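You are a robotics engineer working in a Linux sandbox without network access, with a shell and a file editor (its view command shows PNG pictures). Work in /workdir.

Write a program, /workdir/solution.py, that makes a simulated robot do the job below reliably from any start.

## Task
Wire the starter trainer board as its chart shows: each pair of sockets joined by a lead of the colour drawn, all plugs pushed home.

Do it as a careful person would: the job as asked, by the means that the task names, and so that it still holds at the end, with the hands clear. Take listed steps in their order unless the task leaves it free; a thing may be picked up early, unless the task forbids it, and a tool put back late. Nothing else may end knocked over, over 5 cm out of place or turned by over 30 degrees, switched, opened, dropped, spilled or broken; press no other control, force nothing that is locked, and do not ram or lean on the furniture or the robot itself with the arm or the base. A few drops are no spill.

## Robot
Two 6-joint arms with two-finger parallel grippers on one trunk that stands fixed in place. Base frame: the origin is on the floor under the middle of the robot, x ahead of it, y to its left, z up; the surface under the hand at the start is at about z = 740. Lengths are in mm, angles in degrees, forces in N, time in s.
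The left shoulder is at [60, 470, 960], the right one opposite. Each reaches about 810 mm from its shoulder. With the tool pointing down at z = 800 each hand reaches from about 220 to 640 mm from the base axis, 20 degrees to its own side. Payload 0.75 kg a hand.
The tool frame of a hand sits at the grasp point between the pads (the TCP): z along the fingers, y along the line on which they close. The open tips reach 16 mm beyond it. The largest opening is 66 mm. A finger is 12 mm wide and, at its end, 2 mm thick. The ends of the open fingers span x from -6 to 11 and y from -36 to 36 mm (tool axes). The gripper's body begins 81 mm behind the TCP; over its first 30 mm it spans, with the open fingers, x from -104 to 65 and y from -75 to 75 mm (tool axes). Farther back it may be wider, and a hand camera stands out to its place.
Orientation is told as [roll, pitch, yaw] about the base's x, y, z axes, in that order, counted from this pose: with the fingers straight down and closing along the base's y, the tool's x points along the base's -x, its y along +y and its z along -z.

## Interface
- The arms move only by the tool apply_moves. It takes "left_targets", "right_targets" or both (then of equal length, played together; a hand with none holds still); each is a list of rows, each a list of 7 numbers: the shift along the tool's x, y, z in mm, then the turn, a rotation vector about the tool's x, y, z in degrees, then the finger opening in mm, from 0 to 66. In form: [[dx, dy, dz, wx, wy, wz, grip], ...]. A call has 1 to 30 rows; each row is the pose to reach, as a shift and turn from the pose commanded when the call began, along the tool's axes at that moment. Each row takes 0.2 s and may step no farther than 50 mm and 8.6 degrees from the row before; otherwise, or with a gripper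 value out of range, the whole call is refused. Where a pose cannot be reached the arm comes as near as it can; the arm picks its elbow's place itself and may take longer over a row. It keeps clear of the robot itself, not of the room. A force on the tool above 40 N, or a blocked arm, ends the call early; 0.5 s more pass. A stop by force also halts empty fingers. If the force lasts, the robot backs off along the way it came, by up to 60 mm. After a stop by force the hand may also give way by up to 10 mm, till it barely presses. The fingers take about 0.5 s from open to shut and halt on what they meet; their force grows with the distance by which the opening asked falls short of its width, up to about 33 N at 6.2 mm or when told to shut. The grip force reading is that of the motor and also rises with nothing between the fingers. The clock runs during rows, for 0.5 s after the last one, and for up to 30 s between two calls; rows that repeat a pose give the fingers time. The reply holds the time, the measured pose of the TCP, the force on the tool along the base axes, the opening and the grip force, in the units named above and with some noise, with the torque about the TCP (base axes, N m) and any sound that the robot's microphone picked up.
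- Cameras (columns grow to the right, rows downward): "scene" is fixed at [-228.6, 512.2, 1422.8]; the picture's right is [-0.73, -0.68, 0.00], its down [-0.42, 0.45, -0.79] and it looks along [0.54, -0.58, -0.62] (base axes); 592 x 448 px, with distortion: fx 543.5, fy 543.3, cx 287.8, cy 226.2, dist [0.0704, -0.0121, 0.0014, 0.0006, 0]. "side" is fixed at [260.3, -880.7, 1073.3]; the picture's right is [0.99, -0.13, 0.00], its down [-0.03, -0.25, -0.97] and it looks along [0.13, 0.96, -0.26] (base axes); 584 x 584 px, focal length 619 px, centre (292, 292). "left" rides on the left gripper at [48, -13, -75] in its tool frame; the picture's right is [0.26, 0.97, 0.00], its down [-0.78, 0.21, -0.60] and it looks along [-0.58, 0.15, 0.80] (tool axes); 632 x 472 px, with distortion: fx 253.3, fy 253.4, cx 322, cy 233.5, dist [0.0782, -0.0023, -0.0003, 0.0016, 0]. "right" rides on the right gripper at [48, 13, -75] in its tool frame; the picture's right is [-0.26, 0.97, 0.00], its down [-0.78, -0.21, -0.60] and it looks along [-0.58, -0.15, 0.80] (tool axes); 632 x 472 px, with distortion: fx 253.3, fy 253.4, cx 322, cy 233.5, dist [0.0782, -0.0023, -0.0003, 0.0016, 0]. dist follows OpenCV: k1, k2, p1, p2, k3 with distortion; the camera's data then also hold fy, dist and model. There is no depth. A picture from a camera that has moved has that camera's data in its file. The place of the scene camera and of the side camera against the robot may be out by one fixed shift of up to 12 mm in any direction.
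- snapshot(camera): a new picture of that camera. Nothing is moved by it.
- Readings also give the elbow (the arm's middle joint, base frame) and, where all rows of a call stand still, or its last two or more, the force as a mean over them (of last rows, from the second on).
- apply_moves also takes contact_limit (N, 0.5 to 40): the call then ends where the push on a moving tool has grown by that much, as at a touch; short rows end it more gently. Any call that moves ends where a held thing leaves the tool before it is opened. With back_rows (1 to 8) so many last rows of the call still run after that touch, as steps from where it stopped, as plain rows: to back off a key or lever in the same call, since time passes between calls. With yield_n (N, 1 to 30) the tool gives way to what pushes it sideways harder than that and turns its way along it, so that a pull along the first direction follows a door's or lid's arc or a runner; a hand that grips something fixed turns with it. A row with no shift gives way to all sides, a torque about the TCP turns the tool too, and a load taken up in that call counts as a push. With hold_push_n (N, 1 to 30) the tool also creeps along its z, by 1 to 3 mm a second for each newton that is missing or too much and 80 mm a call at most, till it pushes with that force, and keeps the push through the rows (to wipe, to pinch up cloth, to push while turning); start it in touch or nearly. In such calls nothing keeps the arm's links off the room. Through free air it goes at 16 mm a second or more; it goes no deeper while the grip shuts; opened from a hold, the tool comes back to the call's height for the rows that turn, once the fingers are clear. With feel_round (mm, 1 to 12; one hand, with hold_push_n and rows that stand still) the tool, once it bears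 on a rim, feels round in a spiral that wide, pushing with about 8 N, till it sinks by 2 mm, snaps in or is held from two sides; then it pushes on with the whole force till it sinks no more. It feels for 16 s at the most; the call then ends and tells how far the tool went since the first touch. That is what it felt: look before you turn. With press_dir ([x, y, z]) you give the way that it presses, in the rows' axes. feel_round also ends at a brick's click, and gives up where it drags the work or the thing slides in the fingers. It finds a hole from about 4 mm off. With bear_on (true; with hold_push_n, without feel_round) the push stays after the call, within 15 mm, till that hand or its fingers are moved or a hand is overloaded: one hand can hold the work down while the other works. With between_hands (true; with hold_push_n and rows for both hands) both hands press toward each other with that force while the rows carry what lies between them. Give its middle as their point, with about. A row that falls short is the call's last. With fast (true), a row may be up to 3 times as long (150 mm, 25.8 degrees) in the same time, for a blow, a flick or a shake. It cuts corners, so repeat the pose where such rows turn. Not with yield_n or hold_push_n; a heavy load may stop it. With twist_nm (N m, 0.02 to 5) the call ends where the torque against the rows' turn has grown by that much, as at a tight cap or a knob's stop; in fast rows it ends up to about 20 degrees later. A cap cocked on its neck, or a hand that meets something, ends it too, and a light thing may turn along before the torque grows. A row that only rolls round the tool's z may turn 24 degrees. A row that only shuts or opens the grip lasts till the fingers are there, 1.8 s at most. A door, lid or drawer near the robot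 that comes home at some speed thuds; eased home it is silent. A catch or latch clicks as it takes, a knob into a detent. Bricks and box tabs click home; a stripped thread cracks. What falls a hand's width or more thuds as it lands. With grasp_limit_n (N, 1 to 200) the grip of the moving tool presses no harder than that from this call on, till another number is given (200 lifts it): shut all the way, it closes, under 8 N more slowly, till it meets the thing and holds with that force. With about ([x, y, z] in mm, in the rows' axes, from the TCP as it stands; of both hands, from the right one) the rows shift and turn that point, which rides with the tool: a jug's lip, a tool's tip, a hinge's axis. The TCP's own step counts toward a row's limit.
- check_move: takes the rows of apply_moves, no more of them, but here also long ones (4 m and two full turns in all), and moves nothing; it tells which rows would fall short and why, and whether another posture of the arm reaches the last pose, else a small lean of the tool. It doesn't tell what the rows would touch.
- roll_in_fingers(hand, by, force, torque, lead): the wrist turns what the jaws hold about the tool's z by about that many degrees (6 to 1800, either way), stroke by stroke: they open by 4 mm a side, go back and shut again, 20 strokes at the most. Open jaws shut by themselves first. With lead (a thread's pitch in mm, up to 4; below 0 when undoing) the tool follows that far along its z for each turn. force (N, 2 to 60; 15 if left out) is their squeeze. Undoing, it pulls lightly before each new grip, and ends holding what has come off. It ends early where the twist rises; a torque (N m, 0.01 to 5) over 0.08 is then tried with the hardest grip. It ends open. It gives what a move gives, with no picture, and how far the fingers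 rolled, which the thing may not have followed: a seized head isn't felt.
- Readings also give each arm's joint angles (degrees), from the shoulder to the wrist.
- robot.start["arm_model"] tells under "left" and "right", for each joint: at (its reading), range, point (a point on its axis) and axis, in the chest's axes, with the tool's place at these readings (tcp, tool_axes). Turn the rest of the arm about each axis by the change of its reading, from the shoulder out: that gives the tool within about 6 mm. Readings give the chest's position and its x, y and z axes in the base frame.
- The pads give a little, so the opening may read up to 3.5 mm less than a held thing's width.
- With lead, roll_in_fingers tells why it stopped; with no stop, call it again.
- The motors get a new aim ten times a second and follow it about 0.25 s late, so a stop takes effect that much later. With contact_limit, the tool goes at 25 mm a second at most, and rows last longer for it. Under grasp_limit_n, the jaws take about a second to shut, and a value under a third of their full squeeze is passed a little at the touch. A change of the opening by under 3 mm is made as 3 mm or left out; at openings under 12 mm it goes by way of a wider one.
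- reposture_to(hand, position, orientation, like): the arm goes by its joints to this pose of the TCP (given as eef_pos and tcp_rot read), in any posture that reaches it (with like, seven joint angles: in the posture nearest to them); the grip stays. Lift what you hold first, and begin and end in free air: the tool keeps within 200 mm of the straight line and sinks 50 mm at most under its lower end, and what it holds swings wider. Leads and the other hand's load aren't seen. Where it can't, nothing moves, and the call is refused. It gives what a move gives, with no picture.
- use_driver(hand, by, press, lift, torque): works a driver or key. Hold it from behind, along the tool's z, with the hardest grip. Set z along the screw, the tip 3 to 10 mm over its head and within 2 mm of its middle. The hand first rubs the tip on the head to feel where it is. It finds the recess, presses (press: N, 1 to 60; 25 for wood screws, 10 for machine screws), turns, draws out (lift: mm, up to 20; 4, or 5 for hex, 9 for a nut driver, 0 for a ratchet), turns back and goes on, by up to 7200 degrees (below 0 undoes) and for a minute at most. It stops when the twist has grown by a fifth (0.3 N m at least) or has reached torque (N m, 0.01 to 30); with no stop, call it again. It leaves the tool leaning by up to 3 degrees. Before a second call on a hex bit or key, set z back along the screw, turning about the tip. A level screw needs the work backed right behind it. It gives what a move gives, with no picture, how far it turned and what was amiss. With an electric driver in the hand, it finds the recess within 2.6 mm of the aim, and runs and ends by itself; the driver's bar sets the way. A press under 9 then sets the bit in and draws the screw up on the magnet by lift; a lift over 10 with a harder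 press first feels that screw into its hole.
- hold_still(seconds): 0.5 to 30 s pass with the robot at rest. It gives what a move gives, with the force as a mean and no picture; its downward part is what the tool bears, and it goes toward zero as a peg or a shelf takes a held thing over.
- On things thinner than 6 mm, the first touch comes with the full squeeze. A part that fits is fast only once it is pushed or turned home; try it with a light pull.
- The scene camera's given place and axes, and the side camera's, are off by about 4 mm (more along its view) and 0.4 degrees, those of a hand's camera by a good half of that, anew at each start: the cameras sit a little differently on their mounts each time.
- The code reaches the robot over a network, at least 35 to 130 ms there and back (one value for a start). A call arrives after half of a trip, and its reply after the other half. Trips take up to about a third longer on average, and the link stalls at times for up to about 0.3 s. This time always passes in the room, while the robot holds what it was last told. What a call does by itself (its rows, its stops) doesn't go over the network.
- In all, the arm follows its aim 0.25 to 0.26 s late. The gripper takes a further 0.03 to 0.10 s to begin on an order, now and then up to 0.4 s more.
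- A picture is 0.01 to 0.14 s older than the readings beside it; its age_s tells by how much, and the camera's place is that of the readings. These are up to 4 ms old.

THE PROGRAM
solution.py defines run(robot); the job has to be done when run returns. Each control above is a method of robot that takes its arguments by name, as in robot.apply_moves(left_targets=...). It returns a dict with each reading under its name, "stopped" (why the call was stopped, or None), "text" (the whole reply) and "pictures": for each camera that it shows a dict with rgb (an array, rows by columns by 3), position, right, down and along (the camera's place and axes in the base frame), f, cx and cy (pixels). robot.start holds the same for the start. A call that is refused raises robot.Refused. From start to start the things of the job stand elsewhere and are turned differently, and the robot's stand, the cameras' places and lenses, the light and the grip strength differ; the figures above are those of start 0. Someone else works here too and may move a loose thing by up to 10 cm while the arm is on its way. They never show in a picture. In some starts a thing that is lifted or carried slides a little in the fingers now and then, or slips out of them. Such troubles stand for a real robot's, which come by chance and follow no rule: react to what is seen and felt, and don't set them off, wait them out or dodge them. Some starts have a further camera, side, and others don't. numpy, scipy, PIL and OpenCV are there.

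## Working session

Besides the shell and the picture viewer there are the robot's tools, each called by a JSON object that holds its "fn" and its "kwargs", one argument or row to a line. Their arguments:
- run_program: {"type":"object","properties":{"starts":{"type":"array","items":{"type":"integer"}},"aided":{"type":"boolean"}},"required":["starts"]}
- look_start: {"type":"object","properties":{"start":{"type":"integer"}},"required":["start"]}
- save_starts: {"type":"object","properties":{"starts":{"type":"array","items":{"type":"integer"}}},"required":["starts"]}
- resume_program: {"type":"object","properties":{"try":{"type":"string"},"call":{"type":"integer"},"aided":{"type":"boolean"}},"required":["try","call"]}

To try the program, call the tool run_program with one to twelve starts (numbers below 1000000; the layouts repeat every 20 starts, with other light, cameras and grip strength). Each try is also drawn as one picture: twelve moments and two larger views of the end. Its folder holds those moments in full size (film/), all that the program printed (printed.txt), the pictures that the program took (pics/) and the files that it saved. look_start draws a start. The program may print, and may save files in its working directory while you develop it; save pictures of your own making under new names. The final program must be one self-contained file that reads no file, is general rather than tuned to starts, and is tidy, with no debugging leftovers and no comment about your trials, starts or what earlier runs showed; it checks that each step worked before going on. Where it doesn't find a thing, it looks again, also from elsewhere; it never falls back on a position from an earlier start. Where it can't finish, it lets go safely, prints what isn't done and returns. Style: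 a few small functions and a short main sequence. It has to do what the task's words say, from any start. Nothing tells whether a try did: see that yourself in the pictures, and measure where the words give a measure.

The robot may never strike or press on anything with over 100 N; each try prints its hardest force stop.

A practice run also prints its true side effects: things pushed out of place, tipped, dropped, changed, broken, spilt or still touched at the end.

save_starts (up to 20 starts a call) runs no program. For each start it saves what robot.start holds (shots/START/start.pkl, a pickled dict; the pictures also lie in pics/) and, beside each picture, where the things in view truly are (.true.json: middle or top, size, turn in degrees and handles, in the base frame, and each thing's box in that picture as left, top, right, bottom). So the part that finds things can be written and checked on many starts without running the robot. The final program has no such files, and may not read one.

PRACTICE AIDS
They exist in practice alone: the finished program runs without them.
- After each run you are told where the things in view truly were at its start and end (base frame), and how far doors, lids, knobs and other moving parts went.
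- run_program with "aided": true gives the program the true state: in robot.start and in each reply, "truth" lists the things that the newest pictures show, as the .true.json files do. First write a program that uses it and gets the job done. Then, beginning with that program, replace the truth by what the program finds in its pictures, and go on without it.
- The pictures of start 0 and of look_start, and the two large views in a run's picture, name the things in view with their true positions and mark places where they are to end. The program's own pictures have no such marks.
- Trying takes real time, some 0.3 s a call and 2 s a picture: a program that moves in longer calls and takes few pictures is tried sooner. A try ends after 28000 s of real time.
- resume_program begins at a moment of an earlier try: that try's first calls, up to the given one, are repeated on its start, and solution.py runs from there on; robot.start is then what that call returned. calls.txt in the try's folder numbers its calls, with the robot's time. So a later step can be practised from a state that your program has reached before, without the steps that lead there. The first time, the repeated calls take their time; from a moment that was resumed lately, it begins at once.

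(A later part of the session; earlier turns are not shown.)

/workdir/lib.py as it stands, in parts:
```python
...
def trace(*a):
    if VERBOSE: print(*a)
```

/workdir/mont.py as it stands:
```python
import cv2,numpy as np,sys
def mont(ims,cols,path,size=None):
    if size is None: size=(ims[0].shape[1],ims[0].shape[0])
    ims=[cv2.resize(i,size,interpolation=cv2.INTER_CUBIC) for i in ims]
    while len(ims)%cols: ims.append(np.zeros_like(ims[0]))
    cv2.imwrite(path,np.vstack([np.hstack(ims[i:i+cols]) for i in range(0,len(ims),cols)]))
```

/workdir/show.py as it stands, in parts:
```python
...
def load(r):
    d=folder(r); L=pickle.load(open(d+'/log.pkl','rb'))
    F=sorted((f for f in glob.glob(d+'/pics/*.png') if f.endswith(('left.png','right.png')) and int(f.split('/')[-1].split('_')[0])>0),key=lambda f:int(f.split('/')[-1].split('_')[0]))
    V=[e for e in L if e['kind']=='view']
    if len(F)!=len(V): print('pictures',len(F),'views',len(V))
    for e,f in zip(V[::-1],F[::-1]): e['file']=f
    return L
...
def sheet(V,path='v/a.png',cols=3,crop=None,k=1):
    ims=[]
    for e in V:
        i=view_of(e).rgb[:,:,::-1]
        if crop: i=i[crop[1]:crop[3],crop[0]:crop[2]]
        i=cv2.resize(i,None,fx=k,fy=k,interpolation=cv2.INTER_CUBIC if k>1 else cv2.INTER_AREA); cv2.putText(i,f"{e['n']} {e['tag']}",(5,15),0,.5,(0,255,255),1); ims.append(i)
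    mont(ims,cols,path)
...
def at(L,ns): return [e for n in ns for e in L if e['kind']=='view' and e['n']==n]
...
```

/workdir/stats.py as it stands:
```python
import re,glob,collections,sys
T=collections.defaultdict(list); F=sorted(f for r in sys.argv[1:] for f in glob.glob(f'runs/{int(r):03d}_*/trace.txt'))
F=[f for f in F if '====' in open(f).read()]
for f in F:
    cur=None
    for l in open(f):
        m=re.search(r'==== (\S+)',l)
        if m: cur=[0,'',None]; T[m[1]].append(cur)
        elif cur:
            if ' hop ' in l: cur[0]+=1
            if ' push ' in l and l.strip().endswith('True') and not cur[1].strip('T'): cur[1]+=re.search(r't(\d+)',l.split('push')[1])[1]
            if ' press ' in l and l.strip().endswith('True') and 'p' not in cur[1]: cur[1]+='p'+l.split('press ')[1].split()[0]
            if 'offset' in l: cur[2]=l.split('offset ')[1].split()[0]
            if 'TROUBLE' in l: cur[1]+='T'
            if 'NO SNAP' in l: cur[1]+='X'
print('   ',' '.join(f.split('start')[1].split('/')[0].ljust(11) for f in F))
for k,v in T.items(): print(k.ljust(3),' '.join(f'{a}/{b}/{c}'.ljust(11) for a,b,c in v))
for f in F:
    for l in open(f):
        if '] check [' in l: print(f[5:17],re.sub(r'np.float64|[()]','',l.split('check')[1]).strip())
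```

{"fn": "run_program", "kwargs": {
  "starts": [604,535,524,612,613,614,615,616]
}}

```text
start 604: the program ran to its end; ended at 1038 s after 765 calls; force stops 0; side effects: none; picture: runs/039_start604/film.png
truly, at the start (base frame, mm): red patch lead middle [237.0, 323.0, 750.0]; red banana plug middle [219.0, 220.0, 769.0], turned 180.0 degrees; red banana plug middle [255.0, 220.0, 769.0], turned 180.0 degrees; red patch lead middle [309.0, 323.0, 750.0]; red banana plug middle [291.0, 220.0, 769.0], turned 180.0 degrees; red banana plug middle [327.0, 220.0, 769.0], turned 180.0 degrees; blue patch lead middle [381.0, 323.0, 750.0]; blue banana plug middle [363.0, 220.0, 769.0], turned 180.0 degrees; blue banana plug middle [399.0, 220.0, 769.0], turned 180.0 degrees; green patch lead middle [453.0, 323.0, 750.0]; green banana plug middle [435.0, 220.0, 769.0], turned 180.0 degrees; green banana plug middle [471.0, 220.0, 769.0], turned 180.0 degrees; yellow patch lead middle [237.0, -323.0, 750.0]; yellow banana plug middle [219.0, -220.0, 769.0], turned 0.0 degrees; yellow banana plug middle [255.0, -220.0, 769.0], turned 0.0 degrees; yellow patch lead middle [309.0, -323.0, 750.0]
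truly, at the end (base frame, mm): red patch lead middle [288.0, 115.0, 765.0]; red banana plug middle [374.0, 18.0, 785.0], turned -103.0 degrees; red banana plug middle [374.0, 148.0, 785.0], turned -147.0 degrees; red patch lead middle [288.0, 35.0, 775.0]; red banana plug middle [374.0, -38.0, 785.0], turned -74.0 degrees; red banana plug middle [374.0, 120.0, 785.0], turned -38.0 degrees; blue patch lead middle [359.0, 178.0, 786.0]; blue banana plug middle [270.0, 125.0, 785.0], turned 160.0 degrees; blue banana plug middle [374.0, 92.0, 785.0], turned -150.0 degrees; green patch lead middle [371.0, 129.0, 785.0]; green banana plug middle [270.0, 95.0, 785.0], turned 122.0 degrees; green banana plug middle [374.0, -10.0, 785.0], turned 151.0 degrees; yellow patch lead middle [271.0, -127.0, 766.0]; yellow banana plug middle [270.0, -15.0, 785.0], turned -17.0 degrees; yellow banana plug middle [374.0, -66.0, 785.0], turned -45.0 degrees; yellow patch lead middle [296.0, -208.0, 770.0]
371 ('TROUBLE', 'set_in', Trouble('a pose is out of reach'))
373 ('TROUBLE', 'set_in', Trouble('stopped in row 6 (right hand): the held thing left the tool
373 ('TROUBLE', 'connect', Trouble('stopped in row 6 (right hand): the held thing left the too
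379 ('TROUBLE', 'connect', Trouble('the plug is not seen'))
385 ('TROUBLE', 'connect', Trouble('the plug is not seen'))
391 ('TROUBLE', 'connect', Trouble('the plug is not seen'))
Not done: the yellow plug for socket 2; the plug cannot be brought to its socket.

start 535: the program ran to its end; ended at 1004 s after 685 calls; force stops 0; side effects: none; picture: runs/039_start535/film.png
truly, at the start (base frame, mm): red patch lead middle [237.0, 323.0, 750.0]; red banana plug middle [219.0, 220.0, 769.0], turned -180.0 degrees; red banana plug middle [255.0, 220.0, 769.0], turned 180.0 degrees; red patch lead middle [309.0, 323.0, 750.0]; red banana plug middle [291.0, 220.0, 769.0], turned -180.0 degrees; red banana plug middle [327.0, 220.0, 769.0], turned 180.0 degrees; blue patch lead middle [381.0, 323.0, 750.0]; blue banana plug middle [363.0, 220.0, 769.0], turned -180.0 degrees; blue banana plug middle [399.0, 220.0, 769.0], turned 180.0 degrees; green patch lead middle [453.0, 323.0, 750.0]; green banana plug middle [435.0, 220.0, 769.0], turned -180.0 degrees; green banana plug middle [471.0, 220.0, 769.0], turned 180.0 degrees; yellow patch lead middle [237.0, -323.0, 750.0]; yellow banana plug middle [219.0, -220.0, 769.0], turned 0.0 degrees; yellow banana plug middle [255.0, -220.0, 769.0], turned 0.0 degrees; yellow patch lead middle [309.0, -323.0, 750.0]
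truly, at the end (base frame, mm): red patch lead middle [283.0, 106.0, 766.0]; red banana plug middle [374.0, 18.0, 785.0], turned -86.0 degrees; red banana plug middle [374.0, 148.0, 785.0], turned -131.0 degrees; red patch lead middle [287.0, 29.0, 775.0]; red banana plug middle [374.0, -38.0, 785.0], turned -74.0 degrees; red banana plug middle [374.0, 120.0, 785.0], turned -32.0 degrees; blue patch lead middle [358.0, 180.0, 784.0]; blue banana plug middle [270.0, 125.0, 785.0], turned 160.0 degrees; blue banana plug middle [374.0, 92.0, 785.0], turned -150.0 degrees; green patch lead middle [370.0, 129.0, 782.0]; green banana plug middle [270.0, 95.0, 785.0], turned 120.0 degrees; green banana plug middle [374.0, -10.0, 785.0], turned 147.0 degrees; yellow patch lead middle [271.0, -127.0, 766.0]; yellow banana plug middle [270.0, -15.0, 785.0], turned -18.0 degrees; yellow banana plug middle [374.0, -66.0, 785.0], turned -45.0 degrees; yellow patch lead middle [298.0, -208.0, 770.0]

start 524: the program ran to its end; ended at 979 s after 694 calls; force stops 0; side effects: none; picture: runs/039_start524/film.png
truly, at the start (base frame, mm): red patch lead middle [237.0, 323.0, 750.0]; red banana plug middle [219.0, 220.0, 769.0], turned 180.0 degrees; red banana plug middle [255.0, 220.0, 769.0], turned 180.0 degrees; red patch lead middle [309.0, 323.0, 750.0]; red banana plug middle [291.0, 220.0, 769.0], turned 180.0 degrees; red banana plug middle [327.0, 220.0, 769.0], turned 180.0 degrees; blue patch lead middle [381.0, 323.0, 750.0]; blue banana plug middle [363.0, 220.0, 769.0], turned 180.0 degrees; blue banana plug middle [399.0, 220.0, 769.0], turned 180.0 degrees; green patch lead middle [453.0, 323.0, 750.0]; green banana plug middle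 [435.0, 220.0, 769.0], turned 180.0 degrees; green banana plug middle [471.0, 220.0, 769.0], turned 180.0 degrees; yellow patch lead middle [237.0, -323.0, 750.0]; yellow banana plug middle [219.0, -220.0, 769.0], turned 0.0 degrees; yellow banana plug middle [255.0, -220.0, 769.0], turned 0.0 degrees; yellow patch lead middle [309.0, -323.0, 750.0]
truly, at the end (base frame, mm): red patch lead middle [290.0, 116.0, 766.0]; red banana plug middle [374.0, 18.0, 785.0], turned -102.0 degrees; red banana plug middle [374.0, 148.0, 785.0], turned -153.0 degrees; red patch lead middle [286.0, 29.0, 776.0]; red banana plug middle [374.0, -38.0, 785.0], turned -74.0 degrees; red banana plug middle [374.0, 120.0, 785.0], turned -34.0 degrees; blue patch lead middle [357.0, 185.0, 787.0]; blue banana plug middle [270.0, 125.0, 785.0], turned 160.0 degrees; blue banana plug middle [374.0, 92.0, 785.0], turned -153.0 degrees; green patch lead middle [367.0, 130.0, 783.0]; green banana plug middle [270.0, 95.0, 785.0], turned 122.0 degrees; green banana plug middle [374.0, -10.0, 785.0], turned 151.0 degrees; yellow patch lead middle [271.0, -127.0, 766.0]; yellow banana plug middle [270.0, -15.0, 785.0], turned -19.0 degrees; yellow banana plug middle [374.0, -66.0, 785.0], turned -47.0 degrees; yellow patch lead middle [296.0, -208.0, 771.0]

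start 612: the program ran to its end; ended at 1010 s after 695 calls; force stops 0; side effects: none; picture: runs/039_start612/film.png
truly, at the start (base frame, mm): red patch lead middle [237.0, 323.0, 750.0]; red banana plug middle [219.0, 220.0, 769.0], turned 180.0 degrees; red banana plug middle [255.0, 220.0, 769.0], turned 180.0 degrees; red patch lead middle [309.0, 323.0, 750.0]; red banana plug middle [291.0, 220.0, 769.0], turned 180.0 degrees; red banana plug middle [327.0, 220.0, 769.0], turned 180.0 degrees; blue patch lead middle [381.0, 323.0, 750.0]; blue banana plug middle [363.0, 220.0, 769.0], turned 180.0 degrees; blue banana plug middle [399.0, 220.0, 769.0], turned 180.0 degrees; green patch lead middle [453.0, 323.0, 750.0]; green banana plug middle [435.0, 220.0, 769.0], turned 180.0 degrees; green banana plug middle [471.0, 220.0, 769.0], turned 180.0 degrees; yellow patch lead middle [237.0, -323.0, 750.0]; yellow banana plug middle [219.0, -220.0, 769.0], turned 0.0 degrees; yellow banana plug middle [255.0, -220.0, 769.0], turned 0.0 degrees; yellow patch lead middle [309.0, -323.0, 750.0]
truly, at the end (base frame, mm): red patch lead middle [287.0, 114.0, 765.0]; red banana plug middle [374.0, 18.0, 785.0], turned -99.0 degrees; red banana plug middle [374.0, 148.0, 785.0], turned -144.0 degrees; red patch lead middle [284.0, 29.0, 777.0]; red banana plug middle [374.0, -38.0, 785.0], turned -72.0 degrees; red banana plug middle [374.0, 120.0, 785.0], turned -42.0 degrees; blue patch lead middle [359.0, 178.0, 786.0]; blue banana plug middle [270.0, 125.0, 785.0], turned 160.0 degrees; blue banana plug middle [374.0, 92.0, 785.0], turned -152.0 degrees; green patch lead middle [371.0, 129.0, 785.0]; green banana plug middle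 [270.0, 95.0, 785.0], turned 121.0 degrees; green banana plug middle [374.0, -10.0, 785.0], turned 152.0 degrees; yellow patch lead middle [268.0, -125.0, 766.0]; yellow banana plug middle [270.0, -15.0, 785.0], turned -24.0 degrees; yellow banana plug middle [374.0, -66.0, 785.0], turned -47.0 degrees; yellow patch lead middle [297.0, -207.0, 771.0]

start 613: the program ran to its end; ended at 1025 s after 720 calls; force stops 0; side effects: none; picture: runs/039_start613/film.png
truly, at the start (base frame, mm): red patch lead middle [237.0, 323.0, 750.0]; red banana plug middle [219.0, 220.0, 769.0], turned 180.0 degrees; red banana plug middle [255.0, 220.0, 769.0], turned 180.0 degrees; red patch lead middle [309.0, 323.0, 750.0]; red banana plug middle [291.0, 220.0, 769.0], turned 180.0 degrees; red banana plug middle [327.0, 220.0, 769.0], turned 180.0 degrees; blue patch lead middle [381.0, 323.0, 750.0]; blue banana plug middle [363.0, 220.0, 769.0], turned 180.0 degrees; blue banana plug middle [399.0, 220.0, 769.0], turned 180.0 degrees; green patch lead middle [453.0, 323.0, 750.0]; green banana plug middle [435.0, 220.0, 769.0], turned 180.0 degrees; green banana plug middle [471.0, 220.0, 769.0], turned 180.0 degrees; yellow patch lead middle [237.0, -323.0, 750.0]; yellow banana plug middle [219.0, -220.0, 769.0], turned 0.0 degrees; yellow banana plug middle [255.0, -220.0, 769.0], turned 0.0 degrees; yellow patch lead middle [309.0, -323.0, 750.0]
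truly, at the end (base frame, mm): red patch lead middle [289.0, 115.0, 766.0]; red banana plug middle [374.0, 18.0, 785.0], turned -104.0 degrees; red banana plug middle [374.0, 148.0, 785.0], turned -149.0 degrees; red patch lead middle [286.0, 29.0, 775.0]; red banana plug middle [374.0, -38.0, 785.0], turned -75.0 degrees; red banana plug middle [374.0, 120.0, 785.0], turned -35.0 degrees; blue patch lead middle [359.0, 178.0, 787.0]; blue banana plug middle [270.0, 125.0, 785.0], turned 159.0 degrees; blue banana plug middle [374.0, 92.0, 785.0], turned -152.0 degrees; green patch lead middle [371.0, 129.0, 786.0]; green banana plug middle [270.0, 95.0, 785.0], turned 121.0 degrees; green banana plug middle [374.0, -10.0, 785.0], turned 151.0 degrees; yellow patch lead middle [267.0, -124.0, 765.0]; yellow banana plug middle [270.0, -15.0, 785.0], turned -30.0 degrees; yellow banana plug middle [374.0, -66.0, 785.0], turned -46.0 degrees; yellow patch lead middle [298.0, -208.0, 770.0]

start 614: the program ran to its end; ended at 1074 s after 750 calls; force stops 0; side effects: none; picture: runs/039_start614/film.png
truly, at the start (base frame, mm): red patch lead middle [237.0, 323.0, 750.0]; red banana plug middle [219.0, 220.0, 769.0], turned 180.0 degrees; red banana plug middle [255.0, 220.0, 769.0], turned 180.0 degrees; red patch lead middle [309.0, 323.0, 750.0]; red banana plug middle [291.0, 220.0, 769.0], turned 180.0 degrees; red banana plug middle [327.0, 220.0, 769.0], turned 180.0 degrees; blue patch lead middle [381.0, 323.0, 750.0]; blue banana plug middle [363.0, 220.0, 769.0], turned 180.0 degrees; blue banana plug middle [399.0, 220.0, 769.0], turned 180.0 degrees; green patch lead middle [453.0, 323.0, 750.0]; green banana plug middle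 [435.0, 220.0, 769.0], turned 180.0 degrees; green banana plug middle [471.0, 220.0, 769.0], turned 180.0 degrees; yellow patch lead middle [237.0, -323.0, 750.0]; yellow banana plug middle [219.0, -220.0, 769.0], turned 0.0 degrees; yellow banana plug middle [255.0, -220.0, 769.0], turned 0.0 degrees; yellow patch lead middle [309.0, -323.0, 750.0]
truly, at the end (base frame, mm): red patch lead middle [285.0, 109.0, 766.0]; red banana plug middle [374.0, 18.0, 785.0], turned -90.0 degrees; red banana plug middle [374.0, 148.0, 785.0], turned -135.0 degrees; red patch lead middle [286.0, 29.0, 775.0]; red banana plug middle [374.0, -38.0, 785.0], turned -74.0 degrees; red banana plug middle [374.0, 120.0, 785.0], turned -33.0 degrees; blue patch lead middle [358.0, 181.0, 785.0]; blue banana plug middle [270.0, 125.0, 785.0], turned 158.0 degrees; blue banana plug middle [374.0, 92.0, 785.0], turned -151.0 degrees; green patch lead middle [370.0, 129.0, 783.0]; green banana plug middle [270.0, 95.0, 785.0], turned 122.0 degrees; green banana plug middle [374.0, -10.0, 785.0], turned 149.0 degrees; yellow patch lead middle [270.0, -126.0, 766.0]; yellow banana plug middle [270.0, -15.0, 785.0], turned -19.0 degrees; yellow banana plug middle [374.0, -66.0, 785.0], turned -47.0 degrees; yellow patch lead middle [299.0, -209.0, 770.0]

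start 615: the program ran to its end; ended at 1041 s after 709 calls; force stops 1, the hardest at 40 N; side effects: none; picture: runs/039_start615/film.png
truly, at the start (base frame, mm): red patch lead middle [237.0, 323.0, 750.0]; red banana plug middle [255.0, 220.0, 769.0], turned 180.0 degrees; red patch lead middle [309.0, 323.0, 750.0]; red banana plug middle [291.0, 220.0, 769.0], turned 180.0 degrees; red banana plug middle [327.0, 220.0, 769.0], turned 180.0 degrees; blue patch lead middle [381.0, 323.0, 750.0]; blue banana plug middle [363.0, 220.0, 769.0], turned 180.0 degrees; blue banana plug middle [399.0, 220.0, 769.0], turned 180.0 degrees; green patch lead middle [453.0, 323.0, 750.0]; green banana plug middle [435.0, 220.0, 769.0], turned 180.0 degrees; green banana plug middle [471.0, 220.0, 769.0], turned 180.0 degrees; yellow patch lead middle [237.0, -323.0, 750.0]; yellow banana plug middle [219.0, -220.0, 769.0], turned 0.0 degrees; yellow banana plug middle [255.0, -220.0, 769.0], turned 0.0 degrees; yellow patch lead middle [309.0, -323.0, 750.0]; yellow banana plug middle [291.0, -220.0, 769.0], turned 0.0 degrees
truly, at the end (base frame, mm): red patch lead middle [284.0, 111.0, 766.0]; red banana plug middle [374.0, 18.0, 785.0], turned -98.0 degrees; red banana plug middle [374.0, 148.0, 785.0], turned -134.0 degrees; red patch lead middle [284.0, 28.0, 775.0]; red banana plug middle [374.0, -38.0, 785.0], turned -71.0 degrees; red banana plug middle [374.0, 120.0, 785.0], turned -41.0 degrees; blue patch lead middle [359.0, 182.0, 785.0]; blue banana plug middle [270.0, 125.0, 785.0], turned 159.0 degrees; blue banana plug middle [374.0, 92.0, 785.0], turned -151.0 degrees; green patch lead middle [370.0, 129.0, 783.0];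 green banana plug middle [270.0, 95.0, 785.0], turned 122.0 degrees; green banana plug middle [374.0, -10.0, 785.0], turned 152.0 degrees; yellow patch lead middle [271.0, -127.0, 766.0]; yellow banana plug middle [270.0, -15.0, 785.0], turned -18.0 degrees; yellow banana plug middle [374.0, -66.0, 785.0], turned -46.0 degrees; yellow patch lead middle [299.0, -210.0, 770.0]
272 ('NO SNAP',)
278 ('TROUBLE', 'press', Trouble('the plug is not seen'))
281 ('TROUBLE', 'press', Trouble('the plug is not seen'))
284 ('TROUBLE', 'press', Trouble('the plug is not seen'))
Not done: the blue plug for socket A2; the plug cannot be pressed home.
Not done: no plug is seen in socket A2.

start 616: the program ran to its end; ended at 1033 s after 755 calls; force stops 0; side effects: none; picture: runs/039_start616/film.png
truly, at the start (base frame, mm): red patch lead middle [237.0, 323.0, 750.0]; red banana plug middle [219.0, 220.0, 769.0], turned -180.0 degrees; red banana plug middle [255.0, 220.0, 769.0], turned 180.0 degrees; red patch lead middle [309.0, 323.0, 750.0]; red banana plug middle [291.0, 220.0, 769.0], turned -180.0 degrees; red banana plug middle [327.0, 220.0, 769.0], turned 180.0 degrees; blue patch lead middle [381.0, 323.0, 750.0]; blue banana plug middle [363.0, 220.0, 769.0], turned -180.0 degrees; blue banana plug middle [399.0, 220.0, 769.0], turned 180.0 degrees; green patch lead middle [453.0, 323.0, 750.0]; green banana plug middle [435.0, 220.0, 769.0], turned -180.0 degrees; green banana plug middle [471.0, 220.0, 769.0], turned 180.0 degrees; yellow patch lead middle [237.0, -323.0, 750.0]; yellow banana plug middle [219.0, -220.0, 769.0], turned 0.0 degrees; yellow banana plug middle [255.0, -220.0, 769.0], turned 0.0 degrees; yellow patch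 lead middle [309.0, -323.0, 750.0]
truly, at the end (base frame, mm): red patch lead middle [282.0, 108.0, 766.0]; red banana plug middle [374.0, 18.0, 785.0], turned -98.0 degrees; red banana plug middle [374.0, 148.0, 785.0], turned -127.0 degrees; red patch lead middle [287.0, 28.0, 775.0]; red banana plug middle [374.0, -38.0, 785.0], turned -72.0 degrees; red banana plug middle [374.0, 120.0, 785.0], turned -32.0 degrees; blue patch lead middle [358.0, 188.0, 782.0]; blue banana plug middle [270.0, 125.0, 785.0], turned 160.0 degrees; blue banana plug middle [374.0, 92.0, 785.0], turned -153.0 degrees; green patch lead middle [368.0, 130.0, 779.0]; green banana plug middle [270.0, 95.0, 785.0], turned 120.0 degrees; green banana plug middle [374.0, -10.0, 785.0], turned 150.0 degrees; yellow patch lead middle [268.0, -125.0, 765.0]; yellow banana plug middle [270.0, -15.0, 785.0], turned -27.0 degrees; yellow banana plug middle [374.0, -66.0, 785.0], turned -46.0 degrees; yellow patch lead middle [298.0, -207.0, 770.0]
```

```bash
cd /workdir; grep "==== 2 " -A34 runs/039_start604/trace.txt | cut -c1-260; echo; grep "==== A2 " -A26 runs/039_start615/trace.txt | cut -c1-230; python stats.py 39 | head -18
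```

```text
[347 470s] ==== 2 right yellow
[349 473s] locate [ 400.99 -219.77  792.05] [-0. -0.  1.] foot [-0.27  0.82  0.05] boot -90 score 0.64
[350 473s] offset -45
[352 475s] locate [ 401.72 -219.4   792.13] [0.01 0.01 1.  ] foot [0.17 0.65 0.13] boot -162 score 0.53
[354 478s] settle 1 [-0.09  0.21  0.6 ]
[355 479s] closed 10.5 [-0.2  -0.58  0.29]
[356 481s] pulled 0 [-19.43  -6.83  30.6 ] [10.3, 4.9, -4.7]
[359 488s] held 10.5 [10.92  0.83  6.82] tip [ 3.74  0.7  52.26] [-7.33  0.7   7.32] score 0.49
[359 488s] ring [ 0.5  -0.55  0.  ]
[362 492s] settle 2 [-0.52 -0.3   2.  ]
[364 494s] hop 0 ring 0 pushed [ 7.13 -0.52  3.41]
[366 495s] held 10.5 [11.15  0.8   6.96] tip [-10.78  -0.29  47.38] [-14.52  -0.99  -4.87] score 0.52
[366 495s] ring [ 0.16 -0.51  0.  ]
[367 497s] settle 0 [0.19 0.02 1.73]
[369 499s] hop 0 ring 0 pushed [ 0.1  0.4 -4.7]
[370 500s] !! apply_moves ["right hand out of reach, approached as far as the arm can: row 1 (row 1: the arm would meet the robot's body; short by 3.0 mm and 0.0 degrees)"]
[371 500s] TROUBLE set_in a pose is out of reach
[372 503s] !! apply_moves ['stopped in row 6 (right hand): the held thing left the tool; the commanded pose is now the measured one']
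[373 503s] TROUBLE set_in stopped in row 6 (right hand): the held thing left the tool; the commanded pose is now the measured one
[373 503s] TROUBLE connect stopped in row 6 (right hand): the held thing left the tool; the commanded pose is now the measured one
[376 507s] rose 25.49005290848652 [-0.5, -1.4, -6.9] [-1.32 -0.03 25.49]
[379 513s] locate [ 399.2  -218.49  791.85] [-0.09  0.02  1.  ] foot [ 0.41  1.33 -0.03] boot -90 score 0.14
[379 513s] TROUBLE connect the plug is not seen
[382 516s] rose 26.510292297026126 [-1.2, -1.5, -7.0] [-1.64  0.29 26.51]
[385 519s] locate [ 398.87 -219.49  791.82] [-0.07  0.04  1.  ] foot [-0.49 -0.33 -0.08] boot -90 score 0.14
[385 519s] TROUBLE connect the plug is not seen
[388 523s] rose 28.13588379230123 [-1.3, 0.1, -6.1] [-0.2  -0.48 28.14]
[391 525s] locate [ 399.36 -218.15  791.86] [-0.04  0.06  1.  ] foot [-0.93  0.41 -0.07] boot -90 score 0.13
[391 525s] TROUBLE connect the plug is not seen
[394 529s] rose 29.160627674157922 [-1.5, -1.2, -7.1] [-0.24 -0.3  29.16]
[400 536s] rose 29.579734526658967 [-13.9, -18.5, -9.5] [ 1.38  0.44 29.58]
[401 537s] ==== 97 left red
[405 544s] locate [220.03 219.27 792.05] [-0.02 -0.    1.  ] foot [ 1.78 -0.04  0.06] boot 90 score 0.69
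[406 544s] check left hand would fall short: row 3 (row 3: the arm would meet the robot's body; short by 21.0 mm and 0.0 degrees; another posture of the arm reaches the last pos
[407 544s] offset -60

[239 348s] ==== A2 right blue
[243 355s] locate [ 436.19 -225.53  792.05] [-0.03 -0.03  1.  ] foot [ 4.83 -2.79  0.07] boot -90 score 0.82
[244 355s] offset 90
[246 358s] locate [ 435.41 -227.14  791.01] [ 0.06 -0.14  0.99] foot [ 1.27 -1.04 -0.63] boot -14 score 0.58
[247 360s] settle 0 [0.49 0.37 0.3 ]
[248 361s] closed 10.6 [0.47 0.67 0.28]
[249 363s] pulled 0 [ 21.77 -11.33  25.23] [-11.7, -3.2, 1.8]
[252 368s] held 10.6 [8.92 2.19 4.99] tip [ 2.37  3.69 50.5 ] [-10.34   3.69   6.06] score 0.34
[252 368s] ring [-1.01 -0.82  0.  ]
[254 371s] settle 1 [-0.14 -0.04  2.  ]
[256 373s] hop 0 ring 0 pushed [2.49 5.24 3.43]
[258 375s] held 10.6 [9.61 2.43 5.43] tip [ 4.33  3.44 51.11] [ 1.95 -0.24  0.61] score 0.31
[258 375s] ring [0. 0. 0.]
[263 380s] settle 4 [ 0.48 -0.19 -1.09]
[265 382s] hop 0 ring 0 pushed [ -3.64  -1.95 -11.48]
[266 384s] push t12 [ -5.62  -3.22 -26.17] [-9.0, -8.8, 5.6] 33.8 False
[267 386s] push t16 [ -4.17  -2.54 -33.38] [6.3, 7.2, 11.3] 33.4 False
[268 389s] push t18 [ -4.15  -2.81 -35.47] [2.7, 3.9, 16.6] 32.7 False
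[269 392s] push t20 [ -3.72  -2.7  -35.62] [-0.8, 1.1, 20.6] 33.2 False
[270 394s] push t23 [ -3.64  -2.61 -35.57] [2.8, 2.5, 24.4] 33.1 False
[271 396s] !! apply_moves ['stopped in row 8 (right hand): the force on the tool passed its limit at 40 N (the readings are from after the stop); the commanded pose is now the measured one']
[272 397s] push t26 [ -4.12  -3.5  -35.26] [-0.9, -0.4, 7.9] 33.1 False
[272 397s] NO SNAP
[275 401s] rose 27.55076257331382 [0.0, -1.1, -6.2] [-1.85 -0.88 27.55]
[278 404s] locate [ 374.94 -146.56  809.97] [ 0.06 -0.05  1.  ] foot [0.47 0.5  0.05] boot -90 score 0.01
[278 404s] TROUBLE press the plug is not seen
[281 408s] locate [ 369.9  -148.76  809.88] [-0.05 -0.04  1.  ] foot [-1.21 -1.88 -0.05] boot -90 score 0.02
    524         535         604         612         613         614         615         616        
1   1/18p6/-60  1/16p6/-60  1/18p6/-60  1/18p6/-60  1/16p6/-45  1/18p6/-60  1/16p6/-90  1/16p6/-60 
96  1/18p6/-45  1/20p6/-45  2/18p6/-45  1/18p6/-45  1/16p6/-45  5/18p6/-45  2/18p6/-45  2/20p6/-45 
4   1/18p6/45   2/16p6/45   1/16p6/45   2/20p6/45   2/18p6/45   2/18p6/45   1/16p6/45   1/18p6/45  
A1  1/23p6/-45  1/18p6/-45  3/12p6/-45  1/23p6/-45  1/18p6/-45  1/16p6/-45  1/18p6/-45  1/23p6/-45 
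0B  1/23p6/60   1/20p6/60   1/20p6/60   1/18p6/60   1/18p6/60   1/16p6/60   1/12p6/60   1/20p6/60  
A2  1/18p6/90   1/16p6/90   1/23p6/90   1/18p6/90   1/20p6/90   2/20p6/90   2/XTTT/90   1/20p6/90  
3   2/20p6/45   1/16p6/45   1/20p6/45   1/16p6/45   1/16p6/45   1/16p6/45   1/16p6/45   1/18p6/45  
2   1/18p6/-45  1/12p6/-45  2/TTTTTT/-45 1/16p6/-45  1/16p6/-45  1/16p6/-45  1/18p6/-45  1/18p6/-45 
97  1/16p6/-60  1/18p6/-45  2/26p6/-60  1/16p6/-60  1/20p6/-60  1/16p6/-90  1/23p6/-60  1/20p6/-90 
+A  1/16p6/-90  1/16p6/-90  1/16p6/-90  1/16p6/-90  1/16p6/-90  1/16p6/-90  1/16p6/-90  1/16p6/-90 
95  1/18p6/-45  1/23p6/-45  1/18p6/-45  1/16p6/-45  1/20p6/-45  1/16p6/-45  1/26p6/-45  1/18p6/-45 
+B  1/16p6/-120 1/20p6/-120 1/20p6/-120 1/16p6/-120 1/16p6/-120 1/16p6/-120 1/16p6/-120 1/20p6/-120
X2  1/18p6/45   1/16p6/45   1/16p6/45   1/20p6/45   2/18p6/45   1/18p6/45   1/20p6/45   1/23p6/45  
0A  1/16p6/-45  1/18p6/-45  1/18p6/-45  1/18p6/-45  1/16p6/-45  1/16p6/-45  1/16p6/-45  1/16p6/-45 
X1  1/18p6/45   1/18p6/45   1/16p6/45   1/16p6/45   1/16p6/45   2/18p6/45   2/18p6/45   2/18p6/45  
98  1/16p6/45   1/20p6/45   1/20p6/45   1/23p6/45   1/20p6/45   1/20p6/45   1/18p6/45   1/26p6/45  
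039_start524 [0.72, 0.59, 0.69, 0.65, 0.56, 0.74, 0.69, 0.73, 0.62, 0.67, 0.66, 0.67, 0.68, 0.59, 0.69, 0.62]
```

```bash
cd /workdir && cat > shifts.py <<'E'
import re,glob,sys,numpy as np
N=0
for f in sorted(f for r in sys.argv[1:] for f in glob.glob(f'runs/{int(r):03d}_*/trace.txt')):
    first=False;pulled=''
    for l in open(f):
        if '====' in l: name=l.split()[3]
        if 'offset' in l: off=l.split()[-1]
        if 'closed' in l: first=True; closed=l.split('closed')[1].strip(); pulled=''
        if 'pulled' in l: pulled=l.split('pulled 0')[1].strip()
        if '] held' in l and first:
            first=False; N+=1
            v=[float(x) for x in re.findall(r'-?\d+\.?\d*',l.split('held')[1])]
            if abs(v[1])>3.5 or np.linalg.norm(v[7:10])>4.5: print(f[5:17],name,off,'top',v[1:4],'dtip',v[7:10],v[10],pulled)
print(N)
E
python shifts.py 17 18 19 20 21 22 23 24 27 30 35 39 | cut -c1-190; python - <<'E'
from show import *
A=load('39_604');B=load('39_615')
V=at(A,[352,359,366,379])+at(B,[246,252,258,278])
sheet(V,cols=4,k=.75)
E
```

```text
017_start116 A2 90 top [-1.09, 0.07, -4.84] dtip [-4.59, 0.23, 0.75] 0.6 
017_start119 A2 90 top [1.68, -0.79, -0.76] dtip [-5.22, -0.01, 1.7] 0.65 
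018_start200 A2 90 top [0.72, -0.57, -4.21] dtip [-4.62, -0.4, 1.36] 0.61 
018_start208 4 45 top [0.12, 0.4, -0.78] dtip [5.5, 2.46, -2.22] 0.4 
018_start209 2 -45 top [2.22, -0.66, -0.08] dtip [-5.82, -0.54, 3.74] 0.44 
018_start212 4 45 top [-0.52, -0.23, -0.24] dtip [5.72, -0.36, -1.91] 0.26 
018_start218 4 45 top [0.73, 0.44, 0.67] dtip [5.6, 0.94, -1.69] 0.42 
018_start218 A2 90 top [0.46, 0.31, -0.51] dtip [-4.15, 0.72, 1.6] 0.59 
019_start304 4 45 top [-0.45, -0.4, -0.29] dtip [6.78, 0.62, -2.3] 0.38 
019_start316 4 45 top [-0.2, 0.29, 0.4] dtip [4.5, 0.88, -1.4] 0.43 
020_start314 A2 90 top [1.66, 0.15, 0.31] dtip [-4.9, 0.7, 1.75] 0.61 [ 0.8  -2.24 18.68] [9.3, -0.5, -18.1]
020_start400 4 45 top [-1.63, -0.1, -2.07] dtip [5.69, 0.28, -1.9] 0.42 [-0.45  1.07 28.87] [0.3, -0.8, -8.1]
020_start400 +A -90 top [0.4, -0.02, 0.33] dtip [4.55, -0.26, -0.77] 0.51 [ 2.68  2.6  29.78] [-0.4, 1.9, -7.8]Traceback (most recent call last):
  File "/workdir/shifts.py", line 9, in <module>
    if 'pulled' in l: pulled=l.split('pulled 0')[1].strip()
                             ~~~~~~~~~~~~~~~~~~~^^^
IndexError: list index out of range
```

View /workdir/v/a.png

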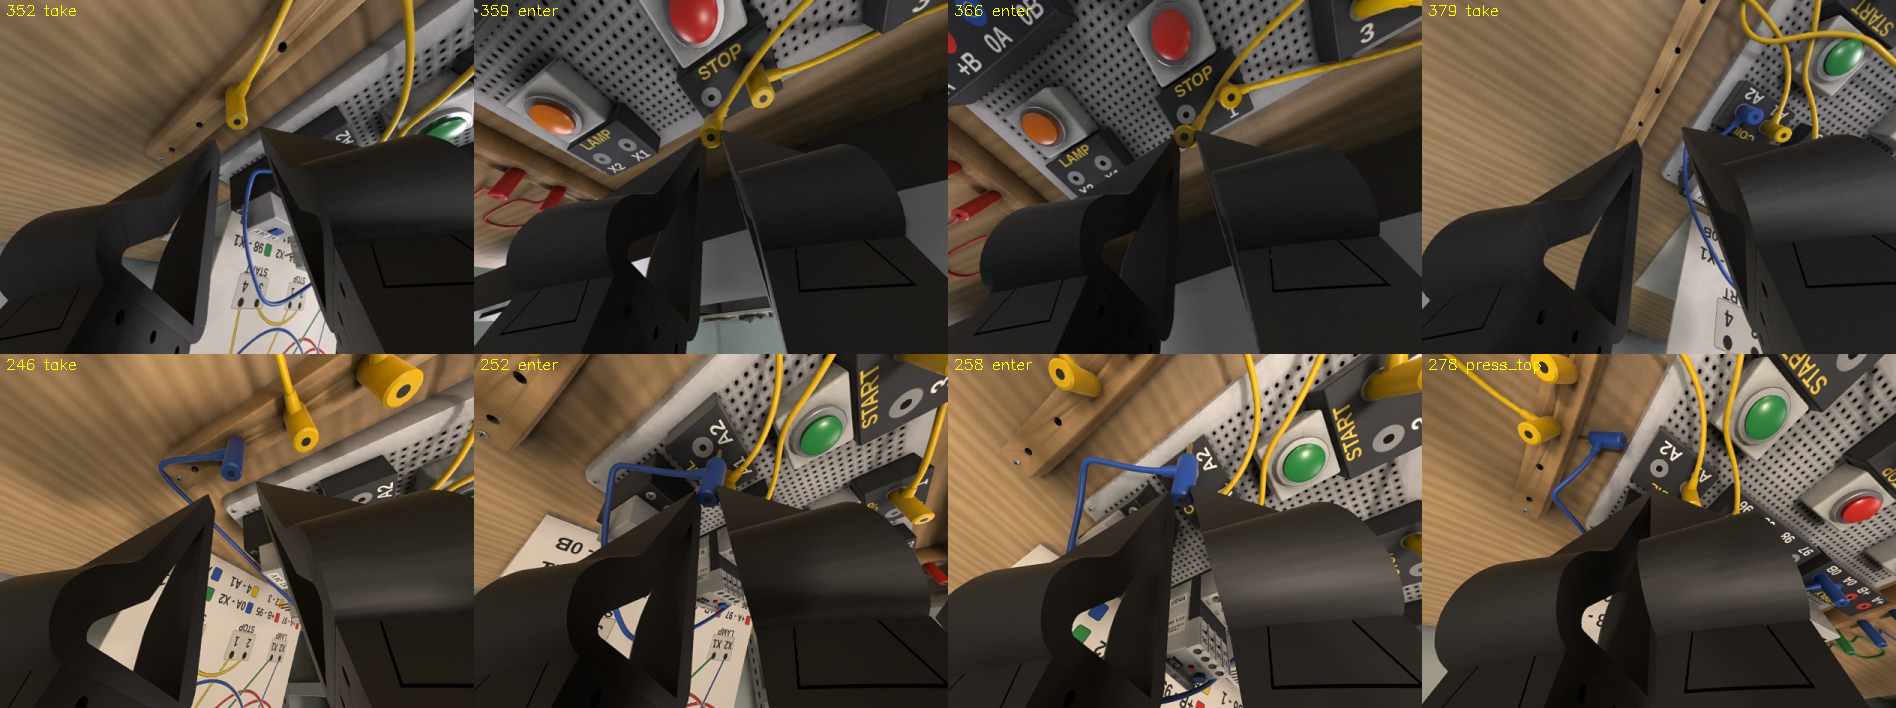

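```bash
cd /workdir && sed -i "s/l.split('pulled 0')\[1\]/l.split('pulled')[1]/; s/np.linalg.norm(v\[7:10\])>4.5/np.linalg.norm(v[7:10])>7 or v[3]>3.2/" shifts.py && python shifts.py 15 16 17 18 19 20 21 22 23 24 27 30 35 39 | cut -c1-190; python - <<'E'
from show import *
for r,lo,hi in (('39_604',351,374),('39_615',245,268)):
    L=load(r)
    for e in L:
        if e['kind']=='move' and lo<=e['n']<=hi:
            R=e['pose'][1]; print(e['n'],e['tag'],len(e['aims']),e['pose'][0],'F',e['force'],'w',e['width'],'z',R[:,2])
E
```

```text
351 fly 8 [ 402.71 -218.45  823.73] F [2.2, 2.6, 4.9] w 24.0 z [ 0.12  0.24 -0.96]
353 fly 5 [ 402.86 -218.43  792.64] F [-6.2, -5.5, 4.6] w 24.0 z [ 0.11  0.22 -0.97]
354 take 2 [ 401.63 -219.19  792.72] F [-3.1, -2.0, 1.4] w 24.0 z [ 0.1   0.22 -0.97]
355 take 2 [ 401.52 -219.98  792.41] F [-3.1, -2.0, 0.9] w 10.5 z [ 0.1   0.21 -0.97]
356 pull_out 8 [ 382.09 -226.81  823.01] F [10.3, 4.9, -4.7] w 10.5 z [ 0.11  0.21 -0.97]
357 rise 8 [ 381.4  -227.36  885.25] F [-0.5, 0.2, -7.2] w 10.5 z [ 0.1   0.21 -0.97]
358 fly 20 [273.02  14.96 839.89] F [2.0, 1.7, 3.7] w 10.5 z [-0.24  0.06 -0.97]
360 fly 5 [259.76  18.62 834.74] F [5.0, 14.9, 0.2] w 10.5 z [ 0.15 -0.03 -0.99]
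361 enter 2 [260.95  17.5  834.7 ] F [-1.2, 2.4, -2.4] w 10.5 z [ 0.15 -0.04 -0.99]
362 enter 2 [259.73  17.3  835.  ] F [0.0, -1.4, -3.1] w 10.5 z [ 0.15 -0.04 -0.99]
363 sinks 3 [262.58  18.17 834.29] F [2.8, 5.6, 10.9] w 10.5 z [ 0.16 -0.03 -0.99]
364 sinks 2 [266.63  16.57 832.27] F [7.6, 8.2, 19.1] w 10.5 z [ 0.17 -0.03 -0.99]
365 fly 3 [259.38  16.2  838.19] F [-0.9, -4.0, -5.8] w 10.5 z [ 0.15 -0.05 -0.99]
367 fly 5 [259.1   18.1  830.53] F [-2.8, -11.9, 1.9] w 10.5 z [ 0.45 -0.14 -0.88]
368 sinks 3 [259.64  19.2  825.74] F [-1.2, 3.2, 7.8] w 10.5 z [ 0.46 -0.14 -0.88]
369 sinks 2 [259.24  18.44 820.16] F [-0.2, 2.1, 10.3] w 10.5 z [ 0.45 -0.14 -0.88]
371 sinks 3 [259.25  18.24 818.76] F [-1.5, -1.3, 7.8] w 10.5 z [ 0.45 -0.14 -0.88]
373 rise 15 [255.8   16.07 866.03] F [0.2, 0.9, 3.9] w 0.0 z [ 0.44 -0.15 -0.88]
374 let_go 2 [255.6   15.88 865.53] F [1.6, 6.6, -1.1] w 0.0 z [ 0.44 -0.15 -0.88]
245 fly 8 [ 435.81 -224.19  822.01] F [2.5, 2.7, 5.0] w 24.3 z [ 0.1   0.27 -0.96]
247 fly 5 [ 435.91 -226.77  791.31] F [-10.9, -3.1, 2.6] w 24.3 z [ 0.01  0.38 -0.92]
248 take 2 [ 435.89 -226.48  791.3 ] F [-6.4, -2.8, 4.7] w 10.6 z [ 0.    0.38 -0.92]
249 pull_out 8 [ 457.66 -237.81  816.52] F [-11.7, -3.2, 1.8] w 10.6 z [-0.01  0.38 -0.93]
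250 rise 8 [ 457.3  -238.78  881.61] F [-1.4, -1.1, -7.7] w 10.6 z [-0.01  0.37 -0.93]
251 fly 10 [ 371.97 -144.64  839.29] F [2.6, 2.5, 5.6] w 10.6 z [ 0.08  0.25 -0.97]
253 fly 5 [ 376.95 -137.59  833.59] F [-8.9, -9.7, 2.6] w 10.6 z [-0.01 -0.14 -0.99]
254 enter 2 [ 376.7  -138.01  833.73] F [-8.6, -9.8, 1.9] w 10.6 z [-0.02 -0.15 -0.99]
255 sinks 3 [ 378.2  -135.08  832.32] F [0.8, 3.9, 11.3] w 10.6 z [-0.01 -0.13 -0.99]
256 sinks 2 [ 378.66 -133.76  831.39] F [4.6, 7.8, 17.9] w 10.6 z [-0.   -0.13 -0.99]
257 fly 3 [ 376.19 -138.56  835.37] F [-2.5, -1.7, -7.8] w 10.6 z [-0.03 -0.15 -0.99]
259 fly 2 [ 378.06 -136.49  831.31] F [9.6, 12.1, -1.2] w 10.6 z [-0.03 -0.11 -0.99]
260 enter 2 [ 378.14 -136.49  831.2 ] F [9.5, 11.4, 0.3] w 10.6 z [-0.02 -0.11 -0.99]
261 enter 2 [ 378.14 -136.49  831.2 ] F [7.7, 11.0, -0.5] w 10.6 z [-0.02 -0.11 -0.99]
262 enter 2 [ 378.95 -137.36  831.34] F [8.2, 10.1, 0.6] w 10.6 z [-0.02 -0.11 -0.99]
263 enter 2 [ 378.83 -137.35  831.32] F [10.9, 10.9, -0.1] w 10.6 z [-0.02 -0.11 -0.99]
264 sinks 3 [ 378.97 -135.54  830.26] F [0.4, 1.5, 9.8] w 10.6 z [-0.01 -0.1  -0.99]
265 sinks 2 [ 375.21 -138.79  816.81] F [5.3, 7.3, 9.1] w 10.6 z [-0.03 -0.11 -0.99]
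266 sinks 3 [ 372.79 -140.03  802.17] F [-9.0, -8.8, 5.6] w 10.2 z [-0.04 -0.13 -0.99]
267 push_in 10 [ 374.23 -139.35  794.96] F [6.3, 7.2, 11.3] w 10.2 z [-0.04 -0.13 -0.99]
268 push_in 10 [ 374.26 -139.61  792.87] F [2.7, 3.9, 16.6] w 10.2 z [-0.03 -0.12 -0.99]Traceback (most recent call last):
  File "/workdir/shifts.py", line 13, in <module>
    if abs(v[1])>3.5 or np.linalg.norm(v[7:10])>7 or v[3]>3.2: print(f[5:17],name,off,'top',v[1:4],'dtip',v[7:10],v[10],pulled)
                                                                                  ^^^
NameError: name 'off' is not defined
```

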